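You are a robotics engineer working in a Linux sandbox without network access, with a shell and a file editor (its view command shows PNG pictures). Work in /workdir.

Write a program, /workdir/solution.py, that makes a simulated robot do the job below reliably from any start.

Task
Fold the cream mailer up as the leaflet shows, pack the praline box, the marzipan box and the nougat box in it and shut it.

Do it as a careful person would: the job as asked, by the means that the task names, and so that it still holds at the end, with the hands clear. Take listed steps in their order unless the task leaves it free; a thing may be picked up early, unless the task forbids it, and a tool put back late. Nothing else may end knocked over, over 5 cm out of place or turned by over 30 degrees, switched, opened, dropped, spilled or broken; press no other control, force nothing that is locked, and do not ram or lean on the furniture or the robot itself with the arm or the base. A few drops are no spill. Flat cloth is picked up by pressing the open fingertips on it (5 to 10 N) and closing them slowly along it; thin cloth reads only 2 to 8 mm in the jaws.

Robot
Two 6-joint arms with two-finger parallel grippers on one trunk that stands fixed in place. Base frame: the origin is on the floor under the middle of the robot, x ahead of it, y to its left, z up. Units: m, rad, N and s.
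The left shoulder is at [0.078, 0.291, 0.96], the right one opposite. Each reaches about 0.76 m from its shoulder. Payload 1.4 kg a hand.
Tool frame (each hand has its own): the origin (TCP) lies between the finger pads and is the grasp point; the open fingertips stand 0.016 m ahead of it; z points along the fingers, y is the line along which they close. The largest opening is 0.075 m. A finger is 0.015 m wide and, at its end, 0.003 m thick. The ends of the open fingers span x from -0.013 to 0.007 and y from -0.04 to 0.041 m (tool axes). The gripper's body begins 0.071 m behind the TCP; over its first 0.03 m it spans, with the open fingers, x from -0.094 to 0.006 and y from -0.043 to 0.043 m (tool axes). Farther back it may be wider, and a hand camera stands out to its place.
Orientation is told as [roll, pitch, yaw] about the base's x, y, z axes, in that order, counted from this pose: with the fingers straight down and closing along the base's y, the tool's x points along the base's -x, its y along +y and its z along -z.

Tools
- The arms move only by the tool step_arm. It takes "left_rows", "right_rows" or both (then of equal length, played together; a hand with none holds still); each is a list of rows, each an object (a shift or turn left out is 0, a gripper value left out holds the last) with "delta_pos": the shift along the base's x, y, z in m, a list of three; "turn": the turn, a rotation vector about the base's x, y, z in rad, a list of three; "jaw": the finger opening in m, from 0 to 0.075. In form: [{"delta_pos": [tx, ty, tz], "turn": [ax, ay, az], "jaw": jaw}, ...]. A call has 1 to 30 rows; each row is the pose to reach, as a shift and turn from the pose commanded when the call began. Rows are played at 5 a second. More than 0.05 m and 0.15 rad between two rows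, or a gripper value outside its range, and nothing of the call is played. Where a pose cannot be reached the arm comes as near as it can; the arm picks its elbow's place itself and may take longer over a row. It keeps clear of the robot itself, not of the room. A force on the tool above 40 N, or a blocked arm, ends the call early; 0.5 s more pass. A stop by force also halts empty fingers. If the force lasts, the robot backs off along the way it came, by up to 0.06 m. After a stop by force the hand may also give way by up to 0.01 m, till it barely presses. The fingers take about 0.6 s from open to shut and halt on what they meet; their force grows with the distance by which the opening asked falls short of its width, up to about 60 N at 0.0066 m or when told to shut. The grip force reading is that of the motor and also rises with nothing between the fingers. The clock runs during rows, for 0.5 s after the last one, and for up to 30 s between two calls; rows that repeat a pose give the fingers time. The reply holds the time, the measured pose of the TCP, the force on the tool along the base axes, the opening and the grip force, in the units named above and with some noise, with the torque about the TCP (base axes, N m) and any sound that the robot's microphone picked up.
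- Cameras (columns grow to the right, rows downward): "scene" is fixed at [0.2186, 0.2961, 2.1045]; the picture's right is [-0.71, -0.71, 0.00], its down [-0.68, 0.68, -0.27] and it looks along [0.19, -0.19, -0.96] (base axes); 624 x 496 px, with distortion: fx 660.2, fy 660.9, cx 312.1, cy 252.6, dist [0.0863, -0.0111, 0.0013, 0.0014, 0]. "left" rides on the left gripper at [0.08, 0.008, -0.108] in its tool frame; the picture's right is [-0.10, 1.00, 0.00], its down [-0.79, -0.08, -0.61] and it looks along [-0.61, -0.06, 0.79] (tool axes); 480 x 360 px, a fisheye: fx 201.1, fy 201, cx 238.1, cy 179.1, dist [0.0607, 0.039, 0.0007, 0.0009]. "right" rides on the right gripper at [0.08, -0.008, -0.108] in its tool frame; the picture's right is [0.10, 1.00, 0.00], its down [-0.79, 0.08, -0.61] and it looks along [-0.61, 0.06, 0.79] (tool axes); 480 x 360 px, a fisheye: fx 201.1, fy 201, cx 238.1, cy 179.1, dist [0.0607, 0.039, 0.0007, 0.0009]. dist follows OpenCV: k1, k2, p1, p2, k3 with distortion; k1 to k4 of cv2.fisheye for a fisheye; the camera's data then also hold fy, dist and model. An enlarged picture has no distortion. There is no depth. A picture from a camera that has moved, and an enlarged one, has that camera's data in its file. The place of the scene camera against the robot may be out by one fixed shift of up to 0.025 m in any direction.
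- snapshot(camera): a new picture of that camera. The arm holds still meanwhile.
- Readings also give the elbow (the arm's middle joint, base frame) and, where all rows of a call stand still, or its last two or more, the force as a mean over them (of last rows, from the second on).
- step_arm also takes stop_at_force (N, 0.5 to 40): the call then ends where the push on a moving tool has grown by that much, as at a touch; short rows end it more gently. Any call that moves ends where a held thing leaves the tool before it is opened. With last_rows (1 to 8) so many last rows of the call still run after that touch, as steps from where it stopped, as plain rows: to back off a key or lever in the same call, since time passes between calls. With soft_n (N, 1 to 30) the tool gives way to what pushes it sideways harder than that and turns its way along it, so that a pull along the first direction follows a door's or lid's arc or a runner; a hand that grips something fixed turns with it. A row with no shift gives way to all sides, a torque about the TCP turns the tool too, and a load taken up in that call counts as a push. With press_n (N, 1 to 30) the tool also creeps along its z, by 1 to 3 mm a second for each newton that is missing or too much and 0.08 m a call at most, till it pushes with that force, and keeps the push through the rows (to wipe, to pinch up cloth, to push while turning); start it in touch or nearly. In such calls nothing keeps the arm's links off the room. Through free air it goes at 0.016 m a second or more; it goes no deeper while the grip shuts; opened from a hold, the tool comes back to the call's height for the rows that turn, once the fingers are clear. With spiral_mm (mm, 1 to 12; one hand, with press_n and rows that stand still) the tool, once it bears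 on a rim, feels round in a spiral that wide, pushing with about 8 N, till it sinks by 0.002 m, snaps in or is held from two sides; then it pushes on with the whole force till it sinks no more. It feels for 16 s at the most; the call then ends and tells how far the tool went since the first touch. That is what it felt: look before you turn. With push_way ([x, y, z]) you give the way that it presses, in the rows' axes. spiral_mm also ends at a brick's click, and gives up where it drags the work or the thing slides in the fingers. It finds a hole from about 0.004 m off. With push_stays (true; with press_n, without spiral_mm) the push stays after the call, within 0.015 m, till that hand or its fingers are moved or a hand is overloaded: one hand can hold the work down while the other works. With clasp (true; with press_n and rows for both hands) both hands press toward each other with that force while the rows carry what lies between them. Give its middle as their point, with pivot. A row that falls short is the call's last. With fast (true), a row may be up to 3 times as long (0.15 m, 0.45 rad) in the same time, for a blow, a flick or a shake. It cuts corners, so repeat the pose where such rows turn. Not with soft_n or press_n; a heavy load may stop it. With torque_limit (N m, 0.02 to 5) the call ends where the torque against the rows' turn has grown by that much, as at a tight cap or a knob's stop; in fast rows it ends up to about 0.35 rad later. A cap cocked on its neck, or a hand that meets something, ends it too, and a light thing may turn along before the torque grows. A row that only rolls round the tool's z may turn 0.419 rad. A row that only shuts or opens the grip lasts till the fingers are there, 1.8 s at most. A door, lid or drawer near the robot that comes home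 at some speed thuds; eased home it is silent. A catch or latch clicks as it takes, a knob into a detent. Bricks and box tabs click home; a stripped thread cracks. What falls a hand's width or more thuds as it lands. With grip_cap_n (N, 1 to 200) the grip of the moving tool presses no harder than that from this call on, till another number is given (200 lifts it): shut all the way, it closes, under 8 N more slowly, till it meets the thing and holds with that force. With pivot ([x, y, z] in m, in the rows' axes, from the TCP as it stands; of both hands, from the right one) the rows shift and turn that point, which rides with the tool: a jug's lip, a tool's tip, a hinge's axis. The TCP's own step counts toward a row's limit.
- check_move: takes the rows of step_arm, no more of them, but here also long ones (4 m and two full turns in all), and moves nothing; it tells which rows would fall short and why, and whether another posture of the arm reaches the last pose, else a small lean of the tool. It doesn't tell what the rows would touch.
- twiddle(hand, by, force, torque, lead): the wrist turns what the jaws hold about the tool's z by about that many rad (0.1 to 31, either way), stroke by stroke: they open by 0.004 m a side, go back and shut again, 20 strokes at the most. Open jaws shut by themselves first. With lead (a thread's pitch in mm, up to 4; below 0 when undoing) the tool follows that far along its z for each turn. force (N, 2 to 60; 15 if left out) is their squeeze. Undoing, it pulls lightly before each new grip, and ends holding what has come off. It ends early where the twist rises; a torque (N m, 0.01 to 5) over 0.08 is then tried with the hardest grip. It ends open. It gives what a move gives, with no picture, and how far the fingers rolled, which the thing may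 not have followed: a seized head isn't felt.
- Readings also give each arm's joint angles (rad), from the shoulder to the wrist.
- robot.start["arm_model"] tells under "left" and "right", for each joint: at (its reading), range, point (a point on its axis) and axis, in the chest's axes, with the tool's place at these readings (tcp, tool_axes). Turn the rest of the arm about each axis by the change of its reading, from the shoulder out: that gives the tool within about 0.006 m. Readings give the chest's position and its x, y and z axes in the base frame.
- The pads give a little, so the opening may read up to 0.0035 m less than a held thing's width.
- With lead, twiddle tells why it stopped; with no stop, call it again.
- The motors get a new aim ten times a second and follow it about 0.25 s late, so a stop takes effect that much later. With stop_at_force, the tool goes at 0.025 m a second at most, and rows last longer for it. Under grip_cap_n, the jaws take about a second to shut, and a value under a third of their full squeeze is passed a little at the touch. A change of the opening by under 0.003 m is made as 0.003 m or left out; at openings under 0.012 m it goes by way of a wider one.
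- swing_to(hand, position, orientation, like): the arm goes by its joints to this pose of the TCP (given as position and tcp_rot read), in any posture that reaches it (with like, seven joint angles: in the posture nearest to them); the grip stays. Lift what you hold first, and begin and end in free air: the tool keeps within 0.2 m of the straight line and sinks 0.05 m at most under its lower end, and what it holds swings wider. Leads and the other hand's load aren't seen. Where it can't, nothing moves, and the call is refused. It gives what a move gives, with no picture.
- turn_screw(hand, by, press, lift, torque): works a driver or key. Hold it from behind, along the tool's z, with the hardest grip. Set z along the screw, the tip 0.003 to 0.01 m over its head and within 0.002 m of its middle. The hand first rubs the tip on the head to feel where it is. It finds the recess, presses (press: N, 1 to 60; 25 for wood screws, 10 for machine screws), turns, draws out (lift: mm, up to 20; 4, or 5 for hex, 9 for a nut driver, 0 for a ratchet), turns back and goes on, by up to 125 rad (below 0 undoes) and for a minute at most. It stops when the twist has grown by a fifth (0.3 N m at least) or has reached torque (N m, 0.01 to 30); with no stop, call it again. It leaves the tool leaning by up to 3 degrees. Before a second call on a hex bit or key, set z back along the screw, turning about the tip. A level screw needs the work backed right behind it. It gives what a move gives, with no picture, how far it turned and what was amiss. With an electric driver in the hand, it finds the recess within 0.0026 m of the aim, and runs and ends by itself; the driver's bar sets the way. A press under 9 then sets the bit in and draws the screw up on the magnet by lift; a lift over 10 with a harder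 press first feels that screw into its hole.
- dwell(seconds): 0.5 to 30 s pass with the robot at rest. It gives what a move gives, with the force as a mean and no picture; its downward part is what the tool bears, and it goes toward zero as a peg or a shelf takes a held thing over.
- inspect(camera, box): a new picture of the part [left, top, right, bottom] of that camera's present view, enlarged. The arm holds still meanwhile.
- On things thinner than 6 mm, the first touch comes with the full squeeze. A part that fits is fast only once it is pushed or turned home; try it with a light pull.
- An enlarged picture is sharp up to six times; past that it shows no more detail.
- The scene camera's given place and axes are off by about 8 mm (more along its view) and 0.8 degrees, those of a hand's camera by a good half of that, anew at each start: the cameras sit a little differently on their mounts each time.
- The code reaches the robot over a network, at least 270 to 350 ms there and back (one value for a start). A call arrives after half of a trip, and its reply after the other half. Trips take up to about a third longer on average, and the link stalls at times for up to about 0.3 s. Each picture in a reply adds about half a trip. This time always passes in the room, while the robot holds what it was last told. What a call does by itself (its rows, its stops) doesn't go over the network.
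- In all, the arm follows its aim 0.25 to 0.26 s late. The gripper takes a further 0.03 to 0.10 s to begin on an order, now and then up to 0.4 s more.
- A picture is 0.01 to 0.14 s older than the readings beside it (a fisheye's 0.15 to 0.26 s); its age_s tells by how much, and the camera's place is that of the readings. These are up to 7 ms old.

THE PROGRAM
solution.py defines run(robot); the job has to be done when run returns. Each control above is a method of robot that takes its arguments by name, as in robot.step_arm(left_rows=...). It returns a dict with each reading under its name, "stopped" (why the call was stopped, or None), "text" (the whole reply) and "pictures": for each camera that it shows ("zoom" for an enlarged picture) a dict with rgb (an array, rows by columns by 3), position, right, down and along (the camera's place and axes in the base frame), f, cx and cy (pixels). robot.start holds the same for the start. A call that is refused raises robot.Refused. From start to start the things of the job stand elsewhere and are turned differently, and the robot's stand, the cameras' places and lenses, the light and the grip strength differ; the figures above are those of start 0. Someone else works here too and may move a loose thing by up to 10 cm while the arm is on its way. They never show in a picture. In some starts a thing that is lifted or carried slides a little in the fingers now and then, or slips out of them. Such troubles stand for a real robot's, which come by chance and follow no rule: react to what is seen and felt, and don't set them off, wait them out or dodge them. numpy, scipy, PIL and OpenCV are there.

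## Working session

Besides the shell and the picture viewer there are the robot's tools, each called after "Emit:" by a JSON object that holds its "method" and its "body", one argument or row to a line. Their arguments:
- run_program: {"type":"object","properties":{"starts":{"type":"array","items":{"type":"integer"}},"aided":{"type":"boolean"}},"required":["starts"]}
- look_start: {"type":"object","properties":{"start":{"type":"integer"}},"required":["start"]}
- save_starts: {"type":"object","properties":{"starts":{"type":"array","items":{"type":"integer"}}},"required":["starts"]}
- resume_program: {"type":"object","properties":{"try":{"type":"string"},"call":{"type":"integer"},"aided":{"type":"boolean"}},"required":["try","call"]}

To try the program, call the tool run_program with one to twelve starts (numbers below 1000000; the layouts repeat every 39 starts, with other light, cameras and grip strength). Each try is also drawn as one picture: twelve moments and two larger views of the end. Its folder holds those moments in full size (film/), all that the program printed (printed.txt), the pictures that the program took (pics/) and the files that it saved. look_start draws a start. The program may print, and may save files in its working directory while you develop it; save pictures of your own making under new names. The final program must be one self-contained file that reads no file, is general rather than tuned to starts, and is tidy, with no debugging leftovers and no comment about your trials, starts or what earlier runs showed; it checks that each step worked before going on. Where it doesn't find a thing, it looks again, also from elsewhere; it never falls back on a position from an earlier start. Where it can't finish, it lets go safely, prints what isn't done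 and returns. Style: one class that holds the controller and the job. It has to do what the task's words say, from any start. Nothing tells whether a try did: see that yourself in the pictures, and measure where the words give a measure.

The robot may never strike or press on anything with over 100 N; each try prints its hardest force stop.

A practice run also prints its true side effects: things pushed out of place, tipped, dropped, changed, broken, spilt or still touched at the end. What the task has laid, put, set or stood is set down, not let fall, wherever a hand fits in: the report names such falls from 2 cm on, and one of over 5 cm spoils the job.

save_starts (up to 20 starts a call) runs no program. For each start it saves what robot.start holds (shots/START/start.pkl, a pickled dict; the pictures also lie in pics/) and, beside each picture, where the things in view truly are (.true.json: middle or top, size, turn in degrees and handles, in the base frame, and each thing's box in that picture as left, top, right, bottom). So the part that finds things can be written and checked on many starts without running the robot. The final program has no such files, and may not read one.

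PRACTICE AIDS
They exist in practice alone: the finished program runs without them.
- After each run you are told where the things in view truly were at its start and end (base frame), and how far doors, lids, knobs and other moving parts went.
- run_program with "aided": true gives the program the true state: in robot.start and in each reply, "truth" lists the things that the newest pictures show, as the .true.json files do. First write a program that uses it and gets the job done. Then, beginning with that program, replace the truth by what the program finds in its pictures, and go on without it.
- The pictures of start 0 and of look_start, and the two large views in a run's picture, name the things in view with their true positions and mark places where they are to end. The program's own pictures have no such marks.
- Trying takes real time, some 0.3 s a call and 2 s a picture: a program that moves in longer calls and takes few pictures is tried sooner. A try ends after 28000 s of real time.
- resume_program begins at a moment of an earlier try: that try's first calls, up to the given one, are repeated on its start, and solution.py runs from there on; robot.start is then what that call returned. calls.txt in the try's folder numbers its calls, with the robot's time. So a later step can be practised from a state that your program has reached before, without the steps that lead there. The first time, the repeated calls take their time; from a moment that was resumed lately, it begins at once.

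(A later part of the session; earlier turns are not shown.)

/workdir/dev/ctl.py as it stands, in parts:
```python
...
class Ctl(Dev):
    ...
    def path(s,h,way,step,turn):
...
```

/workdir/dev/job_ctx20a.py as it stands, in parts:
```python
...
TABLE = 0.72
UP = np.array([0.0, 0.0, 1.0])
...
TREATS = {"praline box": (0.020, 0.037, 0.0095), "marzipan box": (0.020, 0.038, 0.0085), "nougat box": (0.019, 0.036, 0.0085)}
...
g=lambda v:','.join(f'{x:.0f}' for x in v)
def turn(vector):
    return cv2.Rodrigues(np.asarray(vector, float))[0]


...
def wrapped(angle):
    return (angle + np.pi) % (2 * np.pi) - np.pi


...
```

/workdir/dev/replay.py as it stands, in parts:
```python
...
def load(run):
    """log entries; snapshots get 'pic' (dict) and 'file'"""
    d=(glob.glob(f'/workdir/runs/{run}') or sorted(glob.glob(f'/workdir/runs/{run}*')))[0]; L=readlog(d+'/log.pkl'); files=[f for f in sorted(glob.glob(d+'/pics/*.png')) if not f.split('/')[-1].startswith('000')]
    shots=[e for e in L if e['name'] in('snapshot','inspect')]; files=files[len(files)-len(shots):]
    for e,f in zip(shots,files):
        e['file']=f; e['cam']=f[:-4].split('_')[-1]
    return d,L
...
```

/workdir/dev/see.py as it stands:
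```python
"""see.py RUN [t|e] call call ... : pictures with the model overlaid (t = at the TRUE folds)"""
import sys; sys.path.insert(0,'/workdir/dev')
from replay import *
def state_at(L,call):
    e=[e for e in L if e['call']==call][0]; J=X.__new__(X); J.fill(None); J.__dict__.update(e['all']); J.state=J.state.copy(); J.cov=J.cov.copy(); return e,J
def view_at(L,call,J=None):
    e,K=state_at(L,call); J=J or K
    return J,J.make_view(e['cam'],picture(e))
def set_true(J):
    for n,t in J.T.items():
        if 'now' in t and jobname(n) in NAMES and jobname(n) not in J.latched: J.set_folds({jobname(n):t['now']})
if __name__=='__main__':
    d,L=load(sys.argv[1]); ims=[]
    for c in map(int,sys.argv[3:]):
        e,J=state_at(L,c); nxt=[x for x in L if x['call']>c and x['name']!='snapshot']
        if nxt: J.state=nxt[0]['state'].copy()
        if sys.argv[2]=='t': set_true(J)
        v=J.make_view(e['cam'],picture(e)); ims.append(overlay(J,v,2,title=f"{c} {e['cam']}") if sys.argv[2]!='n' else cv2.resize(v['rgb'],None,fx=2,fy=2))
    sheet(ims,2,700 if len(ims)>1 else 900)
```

```bash
cd /workdir && sed -n '2172,2510p' dev/job.py; sed -n '1489,1501p' dev/job.py
```

```text
    def box_places(self):
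        return self.places_near(0.38, 0.09, -90)

    def corner_aims(self, u, heading, lean_u):
        """Aims that draw the lid forward with one fingertip on its tuck, take its corner between both, lower it into the box and leave it.

        Only the tuck's spring keeps the lid shut, so the tuck is folded no farther than it takes to get it in."""
        first, rest, (k, j) = self.fold("lid"), self.fold("tuck"), map(NAMES.index, ("tuck", "lid"))

        def at(lid, tuck, gap=0.0, back=0.0, share=0.0, **more):
            folds, lean = {"lid": lid, "tuck": tuck}, np.clip(lid + tuck / 2 - 90, 0, 31)
            (rots, shifts), axes, slope = self.scene(folds), self.attitude(heading, lean_u, -lean), 180 - lid - tuck + lean
            jaw = 3 + gap + HOOK * max(cosd(slope) < 0, sind(slope) + cosd(slope) * np.tan(np.radians(max(0, lid - lean))))
            tip = self.local(rots[k] @ (u / 1000, 0.2212 + HOOK / 1000, -HALF_CARD) + shifts[k]) - back * axes[:, 2]
            force = share * rots[j] @ (0, -np.interp(tuck, (90, 115), (3, 1.5)), min(1, (lid - first) / 12)) @ self.basis()
            return self.aim(tip, axes, jaw, force, at=(0, -np.sign(axes[1, 1]) * jaw / 2, 16), ease=True,
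                            scene=(rots, shifts), touch={"lid": 50, "tuck": 50}, folds=folds, pace=7, **more)

        bent = max(rest + 6, 88)
        stops = np.array([(first, rest), (min(first + 12, max(first, 26)), bent), (max(first, 30), max(bent, 96)), (46, TUCKED), (CAUGHT, TUCKED)])
        parts = np.cumsum(np.r_[0, np.linalg.norm(np.diff(stops, axis=0) / (6, 9), axis=1)])
        path = [[np.interp(part, parts, column) for column in stops.T] for part in np.linspace(0, parts[-1], 2 + int(parts[-1]))]
        gap = lambda lid, tuck: np.interp(lid + tuck, (105, 140), (10, 0))
        come = [at(first, rest, gap(first, rest) + 2, back) for back in (55, 8)]
        work = [at(lid, tuck, gap(lid, tuck), share=min(1, count / 2)) for count, (lid, tuck) in enumerate(path)]
        return come, work, [at(CAUGHT, 104, 8, back, rows=4) for back in (6, 60)]

    def lid_aims(self, spot, axes, first):
        """Aims that come down on the lid where it stands at this first angle, and press it shut."""
        def at(lid, gap=0.0, force=0.0, **more):
            aim = self.touching("lid", spot, axes, self.scene(folds := {"lid": lid, "tuck": 180 - lid}), gap, force, folds=folds, pace=6, **more)
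            return dict(aim, touch=dict.fromkeys(["lid", "left wing", "right wing"], 24))

        land = [at(first, 14, back=0.04), at(first, 14), at(first + 4, 0, 1)]
        return land, [at(lid, 0, 3, rows=3) for lid in np.linspace(first, 90, 5)[1:]], [at(90, 0, 10, rows=8)]

    def plan_press(self, hand, first, other, least=-np.inf):
        """Where and how this hand presses on the lid, and what that way is worth; None if none is worth more than the least."""
        s, best = SIGN[hand], (least, None)
        for lean_u, lean_v, u, heading in product((10, 20, 30, 40), (0, -12, 12), (50, 62), range(-120, 121, 30)):
            cost, press = (u - 50) / 8 + np.hypot(lean_u, lean_v) / 5, ((s * u, 178), self.attitude(heading, s * lean_u, lean_v), first)
            if ROOMY - cost > best[0] and (clear := self.bodies(hand, sum(self.lid_aims(*press), [])[::2], other)):
                best = max(best, (clear[0] - cost, press), key=lambda way: way[0])
        return best

    def plan_shut(self):
        """The hand that takes the lid's corner and how, and where and how the other one presses on the lid."""
        found, best = [], (-np.inf, None)
        for hand, u, heading, lean_u in product(HANDS, (12, 27, 42), (90, -90), (0, 10, 20)):
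            way = (SIGN[hand] * u, heading, SIGN[hand] * lean_u)
            come, work, leave = self.corner_aims(*way)
            if clear := self.bodies(hand, come + work[:-1:3] + work[-1:] + leave):
                cramp = max(0, self.joints_at(hand, work[-1])[2] - 2.1)
                found.append((clear[0] / 2 - u / 10 - lean_u / 4 - 15 * cramp, hand, way, cKDTree(np.concatenate(clear[1][-3:]))))
        for worth, hand, way, other in sorted(found, key=lambda way: -way[0])[:6]:
            more, press = self.plan_press(OTHER[hand], CAUGHT, other, best[0] - worth)
            if press:
                best = (worth + more, (hand, way, press))
        if best[1] is None:
            raise Setback("the hands find no way to shut the lid")
        return best[1]

    def shut(self):
        """Lower the lid by its corner with the tuck folded in, and press it down with the other hand."""
        hand, way, press = self.arrange(self.plan_shut, self.box_places)
        print('shut', hand, way, press[0], g(-100 * press[1][:, 2]), g(100 * press[1][:, 0]))
        other = OTHER[hand]
        self.go_to(hand, self.corner_aims(*way)[0][0])
        self.glance(hand)
        come, work, leave = self.corner_aims(*way)
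        self.steer(hand, come)
        draw = [aim for aim in work if aim["folds"]["tuck"] < 108]
        for stretch in filter(None, (draw[:6], draw[6:], work[len(draw):])):
            self.steer(hand, stretch, 2, trimmed=True, within=4, tries=1, cap=GENTLE)
            self.peak(hand, "", stretch[-1]["folds"])
            self.glance(other)
        land, push, home = self.lid_aims(*press)
        self.go_to(other, land[0])
        self.steer(other, land[:2])
        self.steer(other, land[2:], trimmed=True, within=3, tries=1)
        self.peak(other, "", {})
        self.move({hand: leave, other: push}, trimmed=True)
        self.peak(hand, "", {})
        self.hold_shut(other, home)

    def hold_shut(self, hand, home):
        """Bear on the lid till its crease has settled, and note by the finger's height how far it has gone down."""
        self.move({hand: home}, trimmed=True)
        self.peak(hand, "", {})
        self.reading = self.robot.dwell(seconds=SETTLE)
        place, axes = self.pose(hand)
        self.set_folds({"lid": 90 - max(0, np.degrees((place + axes @ TIP - home[-1]["point"])[2] / 0.06))})
        self.let_go(hand)

    def press_lid(self):
        """Press down a lid that stands ajar with its tuck in the box."""
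        ways = [(*self.plan_press(hand, self.fold("lid"), self.obstacle(OTHER[hand])), hand) for hand in HANDS]
        _, press, hand = max(ways, key=lambda way: way[0])
        if not press:
            raise Setback("the hands cannot get at the lid")
        land, push, home = self.lid_aims(*press)
        self.go_to(hand, land[0])
        self.steer(hand, land[:2])
        self.move({hand: land[2:] + push}, trimmed=True)
        self.hold_shut(hand, [dict(aim, load=1.5 * aim["load"]) for aim in home])

    # ---- packing ----

    def pick_aims(self, name, way):
        """Aims that bring the open fingers down on both long sides of a treat box."""
        (centre, yaw, half), (twist, pitch, roll, shift) = self.blocks[name], way
        frame = turn(UP * (yaw + np.radians(twist)))
        axes = frame @ self.attitude(0, roll, -pitch)
        point = centre + frame @ (0, shift / 1000, GRIP_HEIGHT - half[2])
        jaw, scene = 2 * half[0] * abs(cosd(twist)) + 0.03 * abs(sind(twist)) + 0.019, self.scene({})
        return [dict(point=point + 0.7 * back * (UP - 0.5 * axes[:, 2]), axes=axes, at=TIP, jaw=min(jaw, 0.075), scene=scene,
                     touch={name: 50, "board": 14}) for back in (0.085, 0.03, 0)]

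    def place_aims(self, name, way, lean, pitch):
        """Aims that set a carried treat box down on the mailer's floor beside the last one, and that take the fingers out again."""
        width, axes, scene, (slot, aside) = 2000 * TREATS[name][0], self.attitude(0, lean, -pitch), self.scene({}), SLOT[name]
        spot = np.array([slot + aside, 4.0 + way[3], 2.5 + 1000 * GRIP_HEIGHT + width / 2 * abs(sind(lean)) + 25 * abs(sind(pitch - way[1]))])
        steps = [(height * sind(lean) / 2, -0.08 * height, height) for height in (95, 55, 22, 0)]
        way_in = [self.aim(spot + step, axes, width, scene=scene, touch={"floor": 14}) for step in steps + [(-aside, 0, 0)]]
        way_out = [self.aim(spot + step - (aside * 2 / 3, 0, 0), axes, width + 5, scene=scene, touch={"floor": 14}) for step in steps[::-1]]
        return way_in, way_out

    def plan_pick(self, name):
        """The right hand's grip for a treat box, as square to it as the arm's reach allows."""
        ways = sorted(product((0, 180), (0, 12, -12, 24, -24, 36, -36), (27, 20, 34, 41), (0, 8, -8, 16, -16, 24, -24), (0, 12)),
                      key=lambda way: abs(way[1]) / 8 + abs(way[2] - 27) / 7 + abs(way[3]) / 5 + way[4] / 6)
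        for flip, twist, pitch, roll, shift in ways:
            way = (flip + twist, pitch, roll, shift)
            if (pitch < 40 or shift) and self.bodies("right", self.pick_aims(name, way)[::-1]):
                return way
        raise Setback(f"the hand cannot take the {name}")

    def plan_place(self, name, way):
        """How the hand leans sideways and forward to set a box down that it has taken in this way."""
        best = (-np.inf, None)
        for lean, pitch in product(range(-18, 19, 3), (20, 24, 27, 31, 34)):
            cost = abs(lean) / 4 + abs(pitch - way[1]) / 2
            if 5 - cost > best[0] and abs(pitch - way[1]) < 15:
                way_in, way_out = self.place_aims(name, way, lean, pitch)
                if clear := self.bodies("right", way_in[2:4] + way_out):
                    best = max(best, (min(clear[0], 5) - cost, (lean, pitch)), key=lambda way: way[0])
        if best[1] is None:
            raise Setback(f"the hand cannot set the {name} down in the mailer")
        return best[1]

    def pack(self, name):
        """Take a treat box by its long sides, set it down in the mailer and see that it lies there."""
        self.park("left")
        if self.tries[f"packing the {name}"] > 1 and self.look_inside(name):
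            return
        if not self.find_treat(name):
            if name not in self.laid:
                raise Setback(f"the {name} is nowhere to be seen")
            return self.note_packed(name)
        way, before = self.insist(self.plan_pick, name), self.blocks[name]
        leans = self.arrange(lambda: self.plan_place(name, way), self.box_places)
        print(name, way, leans)
        self.go_to("right", self.pick_aims(name, way)[0])
        view = self.snap("right")
        if name not in self.spot_treats(view) or self.apart(*(np.r_[box[0][:2], box[1]] for box in (before, self.blocks[name]))) > 0.035:
            raise Setback(f"the {name} is not where it was")
        self.feel_under(name, way, view["place"])
        self.carry(name, way, leans)
        self.look_inside(name)

    def note_packed(self, name):
        self.packed.add(name)
        self.blocks.pop(name, None)

    def feel_under(self, name, way, eye):
        """Lower the open fingers beside a box to what it lies on, and correct its place along the line of sight by that height."""
        (_, near, on), (centre, yaw, half) = self.pick_aims(name, way), self.blocks[name]
        lowest = ((HAND + on["jaw"] * HAND_SIDE) @ on["axes"][2]).min()
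        self.steer("right", [near], within=1.5)
        for depth in (0, GRIP_HEIGHT + BOARD + 0.006):
            down = dict(on, point=on["point"] - depth * UP)
            self.move({"right": [down, dict(down, rows=2)]}, 6, True)
            lower = self.pose("right")[0][2] + lowest + 0.001 - (centre[2] - half[2])
            if lower > GRIP_HEIGHT + 0.005:
                raise Setback(f"the fingers have come down on the {name}")
        self.peak("right", "", {"lower": 1000 * lower})
        self.blocks[name] = (centre + (centre - eye) * lower / (centre - eye)[2], yaw, half)

    def look_inside(self, name):
        """Look into the mailer, and note this treat as packed if its place there shows its colour."""
        spots = np.array(list(product(range(SLOT[name][0] - 16, SLOT[name][0] + 17, 2), range(-16, 35, 2), [20])))
        for ahead in (0, 12):
            if not self.get_to("right", self.vantage("right", self.world(np.array([0, 45, 0])), 0.19, ahead, 0)):
                continue
            self.locate([view := self.snap("right")])
            (rots, shifts), k = self.frames(), NAMES.index("lid")
            card = self.tints_at(view, np.array(list(product(np.linspace(-0.06, 0.06, 9), np.linspace(0.13, 0.2, 8), [0]))) @ rots[k].T + shifts[k])
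            tints = self.tints_at(view, np.array([self.world(spot) for spot in spots]))
            if len(card) < 10 or len(tints) < 100:
                continue
            print('   inside', len(card), len(tints), g(100 * np.percentile(tints - np.median(card), (25, 50, 75))))
            if np.mean((tints - np.median(card)) / TINTS[name] > 1) > 0.35:
                self.note_packed(name)
                return True
        return False

    def tints_at(self, view, points):
        """Green against red, on a log scale, at those of the points that the picture shows."""
        pixels = project(view, points)
        shown = (self.pixel_values(view["free"], pixels) > 0) & (self.crossings(*self.frames(), view["place"], points).min(0) > 0.99)
        shade = np.log(sample(view["smooth"], pixels[None])[0] + 12)[shown]
        return shade[:, 1] - shade[:, 0]

    def carry(self, name, way, leans):
        """Grip the box between the fingers and bring it into the mailer; if that fails, put it back."""
        over, near, on = self.pick_aims(name, way)
        self.steer("right", [on], trimmed=True, within=1.5, tries=2)
        self.carried, (centre, yaw, half) = name, self.blocks.pop(name)
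        self.cargo = TIP + (centre - on["point"] + CUBOID[0, ::2] * (half + 0.008) @ turn(UP * (yaw + np.radians(way[0]))).T) @ on["axes"]
        try:
            self.move({"right": [dict(on, jaw=0.0, rows=9)]}, trimmed=True)
            self.peak("right", "", {})
            self.check_grip(name)
            self.move({"right": [dict(near, jaw=0.0), dict(over, jaw=0.0)]}, 10)
            self.check_grip(name)
            self.go_to("right", dict(self.place_aims(name, way, *leans)[0][0], jaw=0.0))
            self.check_grip(name)
            self.glance("right")
            way_in, way_out = self.place_aims(name, way, *leans)
            self.steer("right", [dict(aim, jaw=0.0) for aim in way_in[:3]], 1, within=1.5)
            self.move({"right": [dict(aim, jaw=0.0, rows=3) for aim in way_in[3:]]}, 8, True)
            self.peak("right", "", {})
            self.check_grip(name)
            self.carried, centre, yaw = None, np.r_[way_in[4]["point"][:2], TABLE + 2 * HALF_CARD + half[2]], self.state[PLACE][2]
            self.laid.add(name)
            self.move({"right": [dict(way_out[0], rows=4)] + way_out[1:]}, 10, True)
        except Setback:
            if self.carried:
                self.move({"right": [dict(jaw=0.0, rows=7)]})
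            if self.carried and self.gripping("right"):
                self.go_to("right", dict(over, jaw=0.0))
                self.steer("right", [dict(near, jaw=0.0), dict(on, jaw=0.0)], 1, tries=0)
                self.move({"right": [dict(on, rows=5), near, over]}, 10, True)
            raise
        finally:
            self.carried, self.blocks[name] = None, (centre, yaw, half)

    def check_grip(self, name):
        if abs(self.reading["right_width"] - 2 * TREATS[name][0]) > 0.012:
            raise Setback(f"the {name} is not in the hand")

    # ---- the job ----

    def height_of(self, name):
        """How high a flap's outer edge is above the table, in mm."""
        (rots, shifts), k, (out, reach, middle) = self.frames(), NAMES.index(name), outer_edge(name)
        return self.local(rots[k] @ (middle + reach * out) / 1000 + shifts[k])[2]

    def next_step(self):
        """What is to be done next, by how the mailer was seen to be: its name, its method and what that is given."""
        sides = [side for side in HANDS[::-1] if side + " outer" not in self.latched]
        self.stood = max(self.stood, self.fold("back"))
        if len(sides) == 2 and self.stood < 76:
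            if self.height_of("right wing") < 34:
                return "raising the wing", self.raise_wing
            return "raising the back wall", self.raise_back
        if len(sides) == 2 and self.fold("front") < 44:
            return ("creasing the front wall", self.crease_front) if self.fold("front") < 18 else ("raising the front wall", self.push_front)
        for side in sides:
            if OTHER[side] not in self.held:
                return f"holding the front wall for the {side} side", self.take_front, side
            for ear in self.loose_ears(side):
                return f"turning the {ear} in", self.swing_flap, side, ear, EAR_PEAK
            if self.rolled(side):
                return f"pressing the {side} side home", self.press_side, side
            return f"rolling the {side} side up", self.roll_side, side
        for name in TREATS:
            if name not in self.packed:
                return f"packing the {name}", self.pack, name
        if self.fold("lid") > CAUGHT - 2 and self.tries["shutting the lid"]:
            return ("pressing the lid shut", self.press_lid) if self.fold("lid") < 86 else None
        for hand in HANDS:
            if self.loose_flaps(hand):
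                return f"folding the {self.loose_flaps(hand)[0]}", self.fold_flaps, hand
        return "shutting the lid", self.shut

    def let_go_of_all(self):
        """Draw both hands back along their fingers and up; one that pinches the card opens and goes first."""
        for hand in sorted(HANDS, key=lambda hand: hand not in self.held):
            place, axes = self.true_pose(hand, self.last[hand]["q"])
            tip, jaw = place + axes @ TIP, OPEN if hand in self.held else max(self.last[hand]["jaw"], self.reading[hand + "_width"] + 0.01 * self.gripping(hand))
            self.set_folds(self.sprung())
            self.held.pop(hand, None)
            back, aside = -0.045 * axes[:, 2], np.array([0, -0.05 * SIGN[hand], 0])
            for step in [0 * back, back, back + 0.06 * UP, back + 0.09 * UP + aside] * bool(tip[2] < TABLE + 0.17):
                try:
                    self.move({hand: [dict(point=tip + step, axes=axes, jaw=min(jaw, 0.075), rows=4)]}, 12)
                except Setback:
                    continue

    def work(self):
        """Take step after step, each checked by a look at what has come of it. Gives what is left undone, if anything."""
        blind = 0
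        while True:
            doing, blind = "looking at the mailer", blind + 1
            try:
                self.look()
                blind = 0
                if not (step := self.next_step()):
                    return None
                doing, method, *given = step
                self.tries[doing] += 1
                if self.tries[doing] > MOST_TRIES:
                    return doing
                self.note(doing)
                method(*given)
            except Setback as setback:
                print(f"Setback in {doing}: {setback}.")
                self.let_go_of_all()
                self.tries["setbacks"] += 1
                if self.tries["setbacks"] > 4 * MOST_TRIES or blind > 2:
                    return doing

    def do(self):
        """Do the job. Where it cannot be finished, let go and tell what is left."""
        undone = "finding the mailer and the treats"
        for _ in range(3):
            try:
                self.survey()
            except Setback as setback:
                print(f"Setback in {undone}: {setback}.")
                self.let_go_of_all()
            else:
                undone = self.work()
                break
        self.let_go_of_all()
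        print(f"Not done: {undone}, and all that follows it." if undone else "The mailer is folded, packed and shut.")
    def tow(self, hand, goal):
        """Draw the mailer over the table by the pinched panel."""
        places = self.route(goal)
        aims = [self.on_panel(*self.held[hand], self.scene({}, place), load=self.last[hand]["load"]) for place in places]
        self.move({hand: aims + [dict(aims[-1], rows=2)]}, 15)
        self.state[PLACE] = places[-1]
        self.check_pinch(hand)

    def release(self, hand):
        (name, grasp), scene = self.held.pop(hand), self.scene({})
        self.move({hand: [self.on_panel(name, grasp, scene, OPEN, rows=4), self.on_panel(name, grasp, scene, OPEN, self.clear_of(name))]}, 12)

    # ---- moving the mailer ----
```

```bash
cd /workdir && export OMP_NUM_THREADS=1; grep -n "^==\|Setback" runs/069_start12/out.txt | cut -c1-220 | tail -22; cat dev/t.sh; cat dev/ang.py
```

```text
31:== #130 441s holding the front wall for the right side
37:== #154 549s turning the right front ear in
42:== #165 582s turning the right back ear in
47:== #180 625s rolling the right side up
58:== #204 699s pressing the right side home
60:== #209 711s holding the front wall for the left side
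64:== #216 731s turning the left front ear in
69:== #227 763s turning the left back ear in
74:== #239 799s rolling the left side up
81:== #251 844s pressing the left side home
83:== #256 856s packing the praline box
92:== #287 927s packing the marzipan box
96:Setback in packing the marzipan box: the right hand cannot reach [ 0.6 -0.2  1. ].
98:== #312 987s packing the marzipan box
104:mar>mar 0.72 nou>nou 0.74 Setback in packing the marzipan box: the fingers have come down on the marzipan box.
106:== #334 1033s packing the marzipan box
119:== #368 1110s packing the nougat box
128:== #399 1180s folding the tuck
138:== #437 1289s folding the right wing
145:== #457 1353s folding the right wing
149:== #469 1385s folding the right wing
153:== #481 1417s folding the right wing
#!/bin/bash
# t.sh START from to [width] : lines of run 068 (or $R) without latched panels
sed -n "$2,$3p" runs/${R:-068}_start$1/out.txt | sed -E 's/ (RFE|LFE|RBE|LBE|ROW|LOW|RWT|LWT|RIW|LIW|FW|BW)=?[-0-9+?]+//g; s/the commanded pose is now.*//' | cut -c1-${4:-170}
import sys; sys.path.insert(0,'/workdir/dev')
from replay import *
d,L=load(sys.argv[1]); a,b=int(sys.argv[2]),int(sys.argv[3]); t=0; old=None
pick=sys.argv[4].split(',') if len(sys.argv)>4 else None
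for e in L:
    t=e['reply'].get('clock',t)
    if a<=e['call']<=b and e['name'][:4] in('step','dwel'):
        T=e['reply'].get('truth',[]); s=' '.join(f"{short(x['name'])}={x['now']:.0f}" for x in T if abs(x.get('now',0))>1 and (not pick or short(x['name']) in pick))
        r=e['reply']; w=f"w={r['left_width']*1000:.0f},{r['right_width']*1000:.0f} g={r['left_grip_force']:.0f},{r['right_grip_force']:.0f}"
        if s!=old: print(e['call'],f'{t:.0f}',s,w,'CLICK' if 'click' in r['text'] else '')
        old=s
```

```bash
cd /workdir && cat dev/exp.py
```

```text
import sys, pickle, time, glob
sys.path.insert(0,'/workdir/dev')
from job import *
import job
np.set_printoptions(precision=1,suppress=True,linewidth=170)
def short(n): return ''.join(w[0] for w in n.replace('cream mailer','').split()).upper() if n!='cream mailer' else 'M'
def jobname(n): return n.replace('cream mailer ','').replace('wall top','top').replace(' wall','').replace('lid wing','wing').replace(' flap','')
g=lambda v:','.join(f'{x:.0f}' for x in v)
BEGAN=time.time(); WALL=3600
class Proxy:
    def __init__(s,robot,J): s._r=robot; s._J=J; s.start=robot.start; s.Refused=robot.Refused
    def __getattr__(s,name):
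        def call(**kw):
            if time.time()-BEGAN>WALL: print('WALL'); raise SystemExit
            J=s._J; J.calls+=1; r=getattr(s._r,name)(**kw); J.take(r)
            with open('log.pkl','ab') as f: pickle.dump(dict(call=J.calls,name=name,reply={k:v for k,v in r.items() if k!='pictures'},state=J.state.copy(),cov=J.cov.astype(np.float32) if name=='snapshot' else None,lens=J.lens,sent=dict(J.sent),last=dict(J.last),T=dict(J.T),reading={k:v for k,v in J.reading.items() if k not in('pictures','text','truth','arm_model')},tag=J.tag,all={k:v for k,v in J.__dict__.items() if k not in('robot','reading')}|dict(reading={k:v for k,v in J.reading.items() if k!='pictures'})),f)
            return r
        return call
class X(MailerJob):
    dry=False
    def draw(s,*a): pass
    def __init__(s,robot,resume=None):
        s.calls=0; s.T={}; s.tag=''
        if isinstance(resume,tuple):
            d=glob.glob(f'/workdir/runs/{resume[0]}*')[0]; e=[e for e in readlog(d+'/log.pkl') if e['call']==resume[1]][0]
            s.fill(robot); s.__dict__.update(e['all']); s.robot=Proxy(robot,s)
            if e['name'] not in('snapshot','inspect'): s.reading=e['reply']
            if isinstance(s.blocks,list): s.blocks={'platform':PLATFORM,'leaflet':s.blocks[-1]}; true_blocks(s,s.T)
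        elif resume:
            s.fill(robot); s.__dict__.update(pickle.load(open(resume,'rb'))); s.robot=Proxy(robot,s)
        else:
            super().__init__(Proxy(robot,s)); s.take(robot.start)
    def fill(s,robot):
        MailerJob.__init__(s,type('R',(),dict(start=pickle.load(open('/workdir/shots/12/start.pkl','rb')))))
    def true_place(s):
        m=s.T['cream mailer']; return np.r_[m['centre'][:2],np.radians(m['yaw'])]
    quiet=False
    def note(s,doing):
        s.tag=doing; print(f"== #{s.calls} {s.reading['clock']:.0f}s {doing}")
        if doing.startswith(s.until) or s.reading["clock"]>s.limit and not doing.startswith(("shutting","folding")): raise SystemExit
    until=(); limit=1e9
    def locate(s,views,*more):
        t=time.process_time(); fit=super().locate(views,*more); s.cpu=time.process_time()-t
        if s.T and not s.dry:
            m=s.T['cream mailer']; d=s.state[PLACE]-s.true_place(); d[2]=wrapped(d[2])
            o=[f"{short(n)}{t_['now']:.0f}{s.fold(jobname(n))-t_['now']:+.0f}"+('' if n in s.fresh else '?') for n,t_ in s.T.items() if 'now' in t_ and jobname(n) not in s.latched and max(abs(t_['now']),abs(s.fold(jobname(n))))>4]
            print(f"#{s.calls} {''.join(v['hand'][0] for v in views)} fit{fit*100:.0f} {g(s.true_place()*[1000,1000,57.3])} e{g(d*[1000,1000,57.3])}"+(f" tilt{m['tilt']}" if m['tilt'] else ''),*o)
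        elif not s.dry: print(f"#{s.calls} fit{fit*100:.0f} {g(s.state[PLACE]*[1000,1000,57.3])}",*[f'{short(n)}{s.fold(n):.0f}' for n in NAMES if n not in s.latched and abs(s.fold(n))>4])
        return fit
    def why(s,h,aim,other=None): return why(s,h,aim,other)
    def peak(s,h,name,folds): s.show([h],f'peak {g(folds.values())}')
    def take(s,r):
        s.fresh={t['name'] for t in r.get('truth',[])}
        s.T.update({t['name']:t for t in r.get('truth',[])})
    def mark(s,name):
        s.tag=name; d={k:v for k,v in s.__dict__.items() if k!='robot'}; d['reading']={k:v for k,v in s.reading.items() if k!='pictures'}
        pickle.dump(d,open(f'{name}.pkl','wb')); print(f'[{name} call {s.calls}]')
    def truth(s):
        m=s.T.get('cream mailer')
        return ((f"{m['centre'][0]*1000:.0f},{m['centre'][1]*1000:.0f},{m['yaw']:.0f}"+(f" tilt{m['tilt']}" if m['tilt'] else '')) if m else '')+' '+' '.join(f"{short(n)}={t['now']:.0f}{'' if n in s.fresh else '?'}" for n,t in s.T.items() if 'now' in t and abs(t['now'])>1.4)
    def show(s,hands=HANDS,tag=''):
        L=s.reading; o=f"{tag} {L['clock']:.0f}s"
        for h in hands:
            p,R=s.pose(h); at=s.last[h]['at']; pd,Rd=s.true_pose(h,s.last[h]['q'])
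            o+=f" {h[0]}={g(s.local(p+R@at))} e={g((p+R@at-pd-Rd@at)@s.basis()*1000)} r={np.degrees(np.linalg.norm(turn_of(R@Rd.T))):.0f} F={','.join(f'{x:.1f}' for x in s.force(h)@s.basis())} w={L[h+'_width']*1000:.0f}"
        ex=[l for l in L['text'].split('\n') if l and not l.startswith(('left_','right_','left joints','right joints','clock','chest'))]
        print(f'#{s.calls}',o,L['stopped'] or '',ex or '','|',s.truth())
    def go(s,left=None,right=None,tag='',quiet=False,free=False,**kw):
        ways={h:(w if isinstance(w,list) else [w]) for h,w in(('left',left),('right',right)) if w is not None}
        ok=s.travel(ways,**kw) if free else s.move(ways,**kw)
        if not quiet or not ok: s.show(ways,tag)
        return ok
    def st(s,h,aims,tag='',**kw):
        ok=s.steer(h,aims,**kw); s.show([h],tag+f' trim{g(s.trim[h]*1000)}'); return ok
    def use_truth(s):
        for n,t in s.T.items():
            if 'now' in t and n in s.fresh and jobname(n) in NAMES: s.state[FOLD.start+NAMES.index(jobname(n))]=np.radians(t['now']); s.rests[jobname(n)]=s.rests[jobname(n)] if any(CARRIES[NAMES.index(jobname(n)),NAMES.index(v[0])] for v in s.held.values()) else t['now']
    def zoom(s,p,half):
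        if not hasattr(s,'cam'): s.cam={k:v for k,v in s.snap('scene').items() if k not in('rgb','smooth')}
        c=s.cam; P=s.world(np.array(p,float)); u=project(c,P); r=half/1000/np.linalg.norm(P-c['place'])*c['f']
        s.robot.inspect(camera='scene',box=[int(max(0,u[0]-r)),int(max(0,u[1]-r*.8)),int(min(623,u[0]+r)),int(min(495,u[1]+r*.8))])
def base(p,yaw=0,pitch=0,roll=0,**kw):
    return dict(point=np.array(p,float),axes=Rotation.from_euler('zyx',[yaw,pitch,roll],degrees=True).as_matrix()@DOWNWARD,**kw)
def readlog(f):
    out=[]
    with open(f,'rb') as h:
        while True:
            try: out.append(pickle.load(h))
            except EOFError: return out

def desc(J,name,p):
    if not p: return 'NONE'
    h,gr,hold,path=p; o=h[0]
    for f in (path[0],path[-1]):
        a=J.on_panel(name,gr,J.scene(f)); z=-a['axes'][:,2]@J.basis(); o+=f" [{g(f.values())}] up={g(z*100)}"
    return o+f" hold {g(J.local(hold['point'])[:2])} lean {np.degrees(np.arccos(-hold['axes'][2,2])):.0f}"

def why(J,h,aim,other=None):
    """which limit binds for this aim"""
    place=aim['point']-aim['axes']@aim['at']; q,ok=J.joints_for(h,place,aim['axes'],J.chain[h]['rest']); P=J.body(h,q,aim['jaw']); rots,shifts=aim['scene']; touch=aim.get('touch',{})
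    reach=np.r_[(TIP[2]-HAND[:,2])*1000,np.full(len(P)-len(HAND),1e3)]; loc=(P-shifts[:,None])@rots
    gaps=np.hypot(look_up(GAPS,loc,np.arange(len(NAMES))[:,None])/2,loc[...,2]*1000)-5; D={}
    part=lambda i:'arm' if i>=len(HAND) else g(HAND[i]*1000)
    for k,n in enumerate(NAMES):
        x=np.where(reach<touch.get(n,0),99,gaps[k]); D[n+'@'+part(x.argmin())]=x.min()
    x=np.where(reach>=touch.get('table',0),(P[:,2]-TABLE)*1000-4,99); D['table@'+part(x.argmin())]=x.min()
    for i,(c,yaw,half) in J.blocks.items():
        x=np.where(reach<touch.get(i,0),99,(np.abs((P-c)@turn(UP*yaw))-half).max(1)*1000-8); D[f'{i}@'+part(x.argmin())]=x.min()
    lim=J.chain[h]['limits']; x=70*(np.minimum(q-lim[:,0],lim[:,1]-q)-(0.1,0.1,0.2,0.08,0.15,0.08)); D[f'joint{x.argmin()}']=x.min() if ok else -99
    if other is not None: D['other']=other.query(P)[0].min()*1000-22
    return ' '.join(f'{k}={v:.0f}' for k,v in sorted(D.items(),key=lambda x:x[1])[:3])

def true_blocks(J,T):
    for n in TREATS:
        t=T[n]; J.blocks[n]=(np.array(t['centre']),np.radians(t['yaw']),np.array(TREATS[n]))
    t=T['marzipan box']; J.blocks['board']=(np.r_[t['centre'][:2],.725],np.radians(t['yaw']),np.array([.12,.07,.005]))
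```

```bash
cd /workdir && export OMP_NUM_THREADS=1; dev/t.sh 12 127 160 230 2>/dev/null | head -0; R=069 dev/t.sh 12 127 160 230; echo; grep -n "^==\|Setback" runs/069_start15/out.txt | cut -c1-200 | tail -8; wc -l runs/069_start15/out.txt
```

```text
#399 rl fit76 402,110,-90 e-1,2,0 L-27-1 RLW6-1
== #399 1180s folding the tuck
flaps lid -18 [ 68. 169.   0.] [-0.9 -0.4  0. ]
#401 r fit62 402,110,-90 e-1,2,-0 L-27+0 RLW6-1
swing tuck -26,-21,94 -0,-21,98 0,-21,98 0,-21,98 0,-21,98 0,-21,98 0,-21,98
#406 l fit64 404,110,-90 e-1,3,0 L-18-1 RLW2+4
#417 peak 124 1232s l=25,42,152 e=-0,0,-1 r=0 F=-1.6,-1.2,-1.6 w=0   | 404,110,-90 L=-18 RLW=2 TF=129
swing left wing -91,-16,39 -91,-16,39 -91,-16,39 -76,-35,54 -76,-35,54 -76,-35,54 -73,-53,43 -67,-70,26
#420 l fit75 404,110,-90 e-2,4,1 L-19+1 RLW2+4 TF72-12
#429 peak 165 1266s l=-33,53,119 e=0,-1,-1 r=0 F=0.2,1.0,0.3 w=0   | 403,110,-90 LLW=165 L=-19 RLW=2 TF=72
#437 rl fit75 407,112,-90 e-2,3,-0 LLW89+1 L-28+2? RLW1+5 TF72-5
== #437 1289s folding the right wing
flaps tuck -26.21667510449403 [-43.8 260.2   0. ] [ 0.1 -1.   0. ]
#439 l fit60 407,112,-90 e-4,4,-0 LLW89+0 L-28+0 RLW1+5 TF72-4
swing right wing 91,16,39 91,16,39 91,16,39 79,-0,62 64,-19,75 64,-19,75 62,-37,69 60,-57,57
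#444 r fit39 407,114,-90 e-4,2,-0 LLW89+2 L-26-1 RLW1+5 TF68-0
#449 peak 158 1333s r=40,61,119 e=4,2,-2 r=1 F=-1.7,1.7,-0.6 w=0   | 404,115,-89 LLW=89 L=-29 RLW=163 TF=71
#457 lr fit78 403,115,-89 e-1,4,-0 LLW89+1 L-29+1? RLW86-3 TF71-4
== #457 1353s folding the right wing
flaps tuck -27.72799151454633 [-43.8 260.2   0. ] [ 0.1 -1.   0. ]
#459 l fit66 403,115,-89 e-4,4,-1 LLW89+0 L-29-0 RLW86-2 TF71-4
#469 lr fit77 404,116,-90 e-2,4,0 LLW89+1 L-28+1? RLW86-3 TF66-3
== #469 1385s folding the right wing
flaps tuck -27.148547699057133 [-43.8 260.2   0. ] [ 0.1 -1.   0. ]
#471 l fit57 404,116,-90 e-5,4,-0 LLW89+0 L-28-0 RLW86-2 TF66-3
#481 lr fit75 405,117,-90 e-1,3,0 LLW89+1 L-27+1? RLW86-3 TF62-1
== #481 1417s folding the right wing
flaps tuck -26.501911030116407 [-43.8 260.2   0. ] [ 0.1 -1.   0. ]
#483 l fit61 405,117,-90 e-5,3,-0 LLW89-0 L-27-1 RLW86-2 TF62-2
#494 lr fit77 405,117,-90 e-1,4,-0 LLW89+1 L-27+1? RLW86-3 TF60-1
Not done: folding the right wing, and all that follows it.
END 1449.2

89:pra>pra 0.45 mar>mar 0.71 nou>nou 0.71 pra>mar 0.70 Setback in packing the praline box: the praline box is not where it was.
91:== #294 947s packing the praline box
104:== #330 1030s packing the marzipan box
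113:== #358 1091s packing the nougat box
122:== #384 1148s folding the tuck
132:== #420 1253s folding the right wing
139:== #444 1320s folding the right wing
146:== #468 1386s shutting the lid
161 runs/069_start15/out.txt
```

```bash
cd /workdir && export OMP_NUM_THREADS=1; R=069 dev/t.sh 15 122 161 250; echo; for s in 5 7 33; do n=$(grep -n "shutting the lid" runs/069_start$s/out.txt | head -1 | cut -d: -f1); R=069 dev/t.sh $s $((n-1)) $((n+16)) 200; done
```

```text
== #384 1148s folding the tuck
flaps lid -18 [ 68. 169.   0.] [-0.9 -0.4  0. ]
#386 r fit66 408,105,-90 e-10,-2,-0 L-28-8 RLW5-1
swing tuck -26,-21,94 -0,-21,98 0,-21,98 0,-21,98 0,-21,98 0,-21,98 0,-21,98
#393 l fit64 415,106,-88 e-9,2,-1 L-17-0
#402 peak 124 1200s l=26,40,153 e=1,0,-0 r=0 F=-0.5,-1.5,-2.1 w=0   | 408,105,-88 L=-18 TF=133 RLW=2
swing left wing -91,-16,39 -91,-16,39 -91,-16,39 -76,-35,54 -76,-35,54 -76,-35,54 -73,-53,43 -67,-70,26
#405 l fit65 408,105,-88 e-10,-1,-0 L-19+2 TF72-12
#412 peak 165 1230s l=-33,51,119 e=1,-2,-1 r=1 F=0.6,1.4,-0.2 w=0   | 405,105,-88 LLW=172 L=-19 TF=72 RLW=2
#420 rl fit76 411,108,-89 e-12,1,-0 LLW93+1 L-30+2 TF72-5
== #420 1253s folding the right wing
flaps tuck -28.442481298969646 [-43.8 260.2   0. ] [ 0.1 -1.   0. ]
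#422 l fit61 411,108,-89 e-11,3,-0 LLW93+0 L-30+2 TF72-9
swing right wing 91,16,39 91,16,39 91,16,39 79,-0,62 64,-19,75 64,-19,75 62,-37,69 60,-57,57
#427 r fit63 411,108,-89 e-3,-2,0 LLW93-1 L-30-0 TF64-3
#436 peak 158 1300s r=41,67,120 e=5,5,-1 r=1 F=-3.3,3.4,-4.2 w=0   | 369,116,-86 tilt6 LLW=93 L=-43 TF=79 RLW=-5
#444 lr fit77 397,110,-89 e-10,1,-0 LLW93+0 L-32-0 TF71-4 RLW-5-0
== #444 1320s folding the right wing
flaps tuck -32.252082889047884 [-43.8 260.2   0. ] [ 0.1 -1.   0. ]
#446 l fit54 397,110,-89 e-12,3,-1 LLW93-0 L-32-3 TF71-4 RLW-5-0
swing right wing 91,16,39 91,16,39 91,16,39 79,-0,62 64,-19,75 64,-19,75 62,-37,69 60,-57,57
#451 r fit58 399,111,-89 e-9,-3,-0 LLW93+0 L-29-4 TF65+2 RLW-5-0
#460 peak 158 1366s r=42,66,115 e=6,2,-5 r=2 F=-3.8,3.7,-1.8 w=0   | 389,113,-87 LLW=93 L=-35 TF=70 RLW=172
#468 lr fit74 393,112,-89 e-11,1,-0 LLW93+1 L-32-0 TF66-2 RLW100+2
== #468 1386s shutting the lid
shut left (-42, 90, -10) (50, 178) 17,-0,98 49,-87,-9
#470 l fit71 393,112,-89 e-11,1,-0 LLW93+1 L-32-1 TF66+1 RLW100+7
#474 peak -10,90 1403s l=-43,43,173 e=-1,3,-1 r=0 F=0.9,-0.5,-2.7 w=48   | 393,112,-89 LLW=93 L=-8 TF=98 RLW=100
#475 r fit76 393,112,-89 e-11,1,-0 LLW93-1 L-8+1 TF98-3 RLW100+2
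#481 peak 39,107 1413s l=-41,-28,122 e=1,3,3 r=1 F=1.8,0.0,-4.4 w=41   | 393,112,-89 LLW=93 L=33 TF=115 RLW=100
#482 r fit76 393,112,-89 e-11,1,0 LLW93-0 L33+2 TF115-6 RLW100+2
   stumble stopped in row 5 (left hand): the held thing left the tool; the comman
#488 peak 66,115 1424s l=-41,-43,75 e=1,-1,1 r=1 F=0.8,2.1,-4.0 w=37   | 402,112,-90 LLW=93 L=68 TF=104 RLW=100
#489 r fit74 402,112,-90 e-12,1,-1 LLW93-1 L69+2 TF104+6 RLW100+3
#496 peak  1440s r=51,-3,93 e=1,-1,4 r=0 F=0.6,-0.3,2.8 w=0   | 402,112,-90 LLW=93 L=69 TF=104 RLW=100
#497 peak  1443s l=-51,-90,123 e=-1,-4,-4 r=1 F=-0.6,-0.2,0.4 w=47   | 401,112,-90 LLW=93? L=80 TF=98 RLW=100
#498 peak  1446s r=49,-8,73 e=-2,-1,6 r=0 F=-0.5,0.7,-9.9 w=0   | 401,112,-90 LLW=93? L=80 TF=98 RLW=100
#504 rl fit74 401,112,-90 e-10,1,-0 LLW93-1 L82+10? TF97-13? RLW100+3
The mailer is folded, packed and shut.
END 1489.5

#538 lr fit72 394,105,-91 e3,6,1 L-33+1 LLW90+1 RLW99-2 TF74-2
== #538 1522s shutting the lid
shut left (-27, 90, -20) (50, 178) 34,-0,94 0,-100,0
#540 l fit73 394,105,-91 e-1,6,1 L-33-0 LLW90-0 RLW99+1 TF74-0
#547 peak -7,90 1543s l=-29,35,172 e=-2,1,-2 r=1 F=-0.4,-0.8,-0.8 w=46  ['stops so far: 4, the hardest at 50 N'] | 394,105,-91 L=-4 LLW=90 RLW=98 TF=101
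#548 r fit75 394,105,-91 e3,5,1 LLW90+1 RLW98-1 TF101-5
#553 peak 38,106 1552s l=-26,-29,126 e=2,5,5 r=2 F=0.4,-0.8,-2.9 w=41  ['stops so far: 4, the hardest at 50 N'] | 394,105,-91 L=33 LLW=90 RLW=98 TF=113
#554 r fit79 394,105,-91 e3,5,1 L33+2 LLW90+0 RLW98+1 TF113-5
#557 peak 66,115 1559s l=-29,-46,74 e=-1,-1,-1 r=1 F=-1.4,0.4,-0.9 w=38  ['stops so far: 4, the hardest at 50 N'] | 398,107,-91 L=69 LLW=90 RLW=98 TF=108
#558 r fit81 398,107,-91 e2,5,1 L69+2 LLW90+0 RLW98+1 TF108+3
#562 peak  1571s r=50,-2,88 e=0,0,-2 r=0 F=-0.1,-0.2,-0.0 w=0  ['stops so far: 4, the hardest at 50 N'] | 399,107,-92 L=70 LLW=90 RLW=98 TF=104
#563 peak  1574s l=-49,-84,123 e=-3,-1,-2 r=1 F=0.7,0.7,-1.0 w=50  ['stops so far: 4, the hardest at 50 N'] | 399,107,-92 L=87 LLW=90? RLW=98 TF=92
#564 peak  1577s r=52,-6,63 e=2,1,-4 r=1 F=0.1,-0.1,-7.6 w=0  ['stops so far: 4, the hardest at 50 N'] | 399,107,-92 L=91 LLW=90? RLW=98 TF=88
#570 rl fit77 399,108,-92 e4,4,1 L91+1? LLW90-0 RLW98+1 TF88-4?
The mailer is folded, packed and shut.
END 1619.0
#394 lr fit75 389,103,-88 e8,2,1 LLW90-0 L-31+1 TF73-1 RLW85-1
== #394 1191s shutting the lid
shut left (-42, 90, -10) (50, 178) 34,-0,94 47,-87,-17
#396 l fit76 389,103,-88 e7,3,1 LLW90-1 L-31+1 TF73-2 RLW85-0
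#400 peak -5,90 1209s l=-43,33,171 e=-1,2,-1 r=1 F=-0.0,-0.7,-0.3 w=48   | 389,103,-88 LLW=90 L=-7 TF=100 RLW=85
#401 r fit68 389,103,-88 e8,2,1 LLW90+1 L-7+2 TF100-6 RLW85-1
#406 peak 39,107 1219s l=-41,-27,124 e=2,5,4 r=2 F=0.1,-1.0,-1.2 w=43   | 388,103,-87 LLW=90 L=29 TF=118 RLW=86
#407 r fit70 388,103,-87 e7,2,0 LLW90-0 L29+1 TF118-2 RLW86+1
#410 peak 66,115 1226s l=-41,-43,73 e=2,-2,-2 r=1 F=-1.7,-0.7,-1.4 w=36   | 386,103,-87 LLW=90 L=67 TF=127 RLW=88
#411 r fit63 386,103,-87 e9,2,1 LLW90-1 L67+8 TF127-15 RLW88-0
#414 peak  1237s r=52,-2,91 e=2,-0,1 r=0 F=-0.6,-0.2,-1.6 w=0   | 386,103,-87 LLW=90 L=68 TF=127 RLW=89
#415 peak  1241s l=-62,-82,122 e=-8,-8,-6 r=3 F=0.8,0.3,-1.5 w=47   | 386,105,-88 LLW=90? L=91 TF=88 RLW=89
#416 peak  1243s r=51,-8,64 e=1,-1,-4 r=1 F=-0.4,0.2,-9.7 w=0   | 386,105,-88 LLW=90? L=91 TF=88 RLW=89
#422 rl fit75 386,105,-88 e9,2,1 LLW90-1 L91+0? TF88-4? RLW89-1
The mailer is folded, packed and shut.
END 1286.5
#451 lr fit76 395,105,-89 e2,4,0 LLW96+0 L-31+1 RLW96-3 TF71-3
== #451 1368s shutting the lid
shut left (-42, 90, -10) (50, 178) 34,-0,94 47,-87,-17
#453 l fit71 395,105,-89 e-1,3,0 LLW96+0 L-31+1 RLW96-2 TF71-1
#460 peak -6,90 1389s l=-42,35,173 e=-0,4,0 r=1 F=-0.1,-0.9,-0.4 w=48   | 395,105,-89 LLW=96 L=-11 RLW=96 TF=100
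#461 r fit78 395,105,-89 e1,4,1 LLW96-0 L-11+1 RLW96-3 TF100-3
#466 peak 39,106 1398s l=-41,-30,123 e=2,3,2 r=1 F=0.1,-1.3,-2.0 w=45   | 395,105,-89 LLW=95 L=33 RLW=94 TF=114
#467 r fit74 395,105,-89 e1,3,1 LLW95+0 L33+2 RLW94+1 TF114-6
#470 peak 66,115 1405s l=-41,-46,74 e=2,-2,-1 r=1 F=-1.4,-0.2,-1.0 w=38   | 394,105,-89 LLW=95 L=67 RLW=94 TF=119
#471 r fit74 394,105,-89 e1,4,1 LLW95+0 L67+3 RLW94+2 TF118-1
#478 peak  1421s r=50,-2,92 e=0,0,3 r=0 F=0.4,-0.5,2.1 w=0   | 394,106,-89 LLW=95 L=67 RLW=94 TF=118
#479 peak  1425s l=-58,-84,122 e=-6,-7,-6 r=2 F=1.7,1.9,-3.6 w=48   | 395,106,-89 LLW=95? L=77 RLW=94 TF=100
#480 peak  1427s r=49,-7,78 e=-1,-0,11 r=0 F=-1.4,0.7,-11.4 w=0   | 395,106,-89 LLW=95? L=77 RLW=94 TF=100
#486 rl fit77 395,106,-89 e1,3,0 LLW96+0 L78+1 RLW94+1 TF100-12?
== #486 1470s pressing the lid shut
#490 peak  1487s l=-52,-10,65 e=-2,-3,-2 r=1 F=0.0,0.0,-14.0 w=0   | 395,106,-89 LLW=96 L=92 RLW=94 TF=88
#496 lr fit80 395,106,-89 e1,3,0 LLW96+0 L92-0 RLW94+1 TF88-4?
The mailer is folded, packed and shut.
```

```bash
cd /workdir && export OMP_NUM_THREADS=1; cat > /tmp/g1.py <<'E'
import sys; sys.path.insert(0,'/workdir/dev')
from replay import *
for s,calls in ((15,(384,420,444,468,496,498,504)),(33,(451,478,480,490,496)),(5,(538,564)),(7,(394,416)),(12,(399,494))):
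    d,L=load(f'069_start{s}')
    for e in L:
        if e['call'] in calls:
            T=e['T']; m=T['cream mailer']; R=turn(UP*np.radians(m['yaw']))
            o=f"{s} #{e['call']}"
            for n in TREATS:
                t=T[n]; p=(np.array(t['centre'])-np.r_[m['centre'][:2],TABLE])@R*1000
                o+=f" {n[:3]} {g(p)} y{wrapped(2*np.radians(t['yaw']-m['yaw']))/2*57.3:.0f} t{t.get('tilt')}"
            print(o)
E
python3 /tmp/g1.py; ls runs/069_start15 runs/069_start15/film
```

```text
15 #384 pra -48,5,12 y7 t0 mar -3,10,11 y-1 t0 nou 47,5,11 y-2 t0
15 #420 pra -48,5,12 y7 t0 mar -3,10,11 y-1 t0 nou 47,5,11 y-3 t0
15 #444 pra -47,5,12 y7 t0 mar -2,10,11 y-2 t0 nou 48,4,11 y-3 t0
15 #468 pra -47,5,12 y7 t0 mar -2,10,11 y-2 t0 nou 48,4,11 y-3 t0
15 #496 pra -47,3,12 y6 t0 mar -1,8,11 y-2 t0 nou 49,2,11 y-4 t0
15 #498 pra -47,4,12 y6 t0 mar -2,9,11 y-2 t0 nou 48,3,11 y-4 t0
15 #504 pra -47,4,12 y6 t0 mar -2,9,11 y-2 t0 nou 40,4,11 y-3 t0
33 #451 pra -52,9,12 y2 t0 mar -8,14,11 y-1 t0 nou 46,6,11 y-4 t0
33 #478 pra -51,8,12 y2 t0 mar -7,14,11 y0 t0 nou 47,6,11 y-3 t0
33 #480 pra -51,8,12 y2 t0 mar -7,13,11 y0 t0 nou 46,5,11 y-3 t0
33 #490 pra -46,8,12 y1 t0 mar -6,13,11 y1 t0 nou 46,5,11 y-3 t0
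33 #496 pra -46,8,12 y1 t0 mar -6,13,11 y1 t0 nou 46,5,11 y-3 t0
5 #538 pra -49,5,12 y3 t0 mar -3,9,11 y-3 t0 nou 46,-3,11 y-7 t0
5 #564 pra -49,4,12 y3 t0 mar -3,8,11 y-3 t0 nou 46,-3,11 y-7 t0
7 #394 pra -50,12,12 y2 t0 mar -5,12,11 y-1 t0 nou 45,7,11 y-3 t0
7 #416 pra -50,13,12 y2 t0 mar -5,12,11 y-1 t0 nou 45,7,11 y-4 t0
12 #399 pra -48,8,12 y2 t0 mar -1,6,11 y0 t0 nou 39,8,11 y1 t0
12 #494 pra -48,8,12 y2 t0 mar -1,5,11 y0 t0 nou 39,7,11 y0 t0
runs/069_start15:
calls.txt
film
film.png
log.pkl
out.txt
pics
printed.txt
solution.py

runs/069_start15/film:
00_0s.png
01_41s.png
02_78s.png
03_142s.png
04_208s.png
05_333s.png
06_497s.png
07_743s.png
08_874s.png
09_1081s.png
10_1264s.png
11_1491s.png
```

```bash
cd /workdir && export OMP_NUM_THREADS=1; python3 dev/ang.py 069_start15 496 504 L,TF,LLW,RLW; python3 dev/log.py 069_start15 497 503 r q n 2>/dev/null | cut -c1-200; python3 dev/see.py 069_start15 t 503 504
```

```text
496 1440 TF=104 RLW=100 L=69 LLW=93 w=37,0 g=1,46 
497 1443 RLW=100 L=80 TF=98 w=47,0 g=0,45 
499 1475 RLW=108 L=82 TF=97 w=47,0 g=0,45 
500 1478 L=82 RLW=100 TF=97 LLW=93 w=47,0 g=0,46 
501 1484 TF=97 L=82 LLW=93 RLW=100 w=47,75 g=0,0 
502 1490 RLW=100 LLW=93 w=75,75 g=0,0 
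497  r=48,-7,76 e=-2,0,9 F=-2,1,-8 ft=-2,1,-7 w=0 q=78,103,95,96,141,29 d=3,43,28,-40,18,3  
498  r=49,-8,73 e=-2,-1,6 F=-2,1,-15 ft=-3,2,-14 w=0 q=79,103,96,95,141,28 d=1,86,38,-25,44,-3  
500  r=49,-7,124 e=-1,1,3 F=0,-0,2 ft=-1,1,1 w=0 q=78,99,82,112,142,29 d=4,-17,-1,-1,9,0  
501  r=159,-55,233 e=0,-1,-1 F=1,-1,2 ft=2,-1,0 w=75 q=47,4,201,50,107,61 d=-4,-15,10,-12,-8,5  
502  r=160,-55,233 e=0,-1,-1 F=1,-0,2 ft=-1,-1,0 w=75 q=47,4,201,50,107,61 d=-4,-15,10,-13,-8,6  
```

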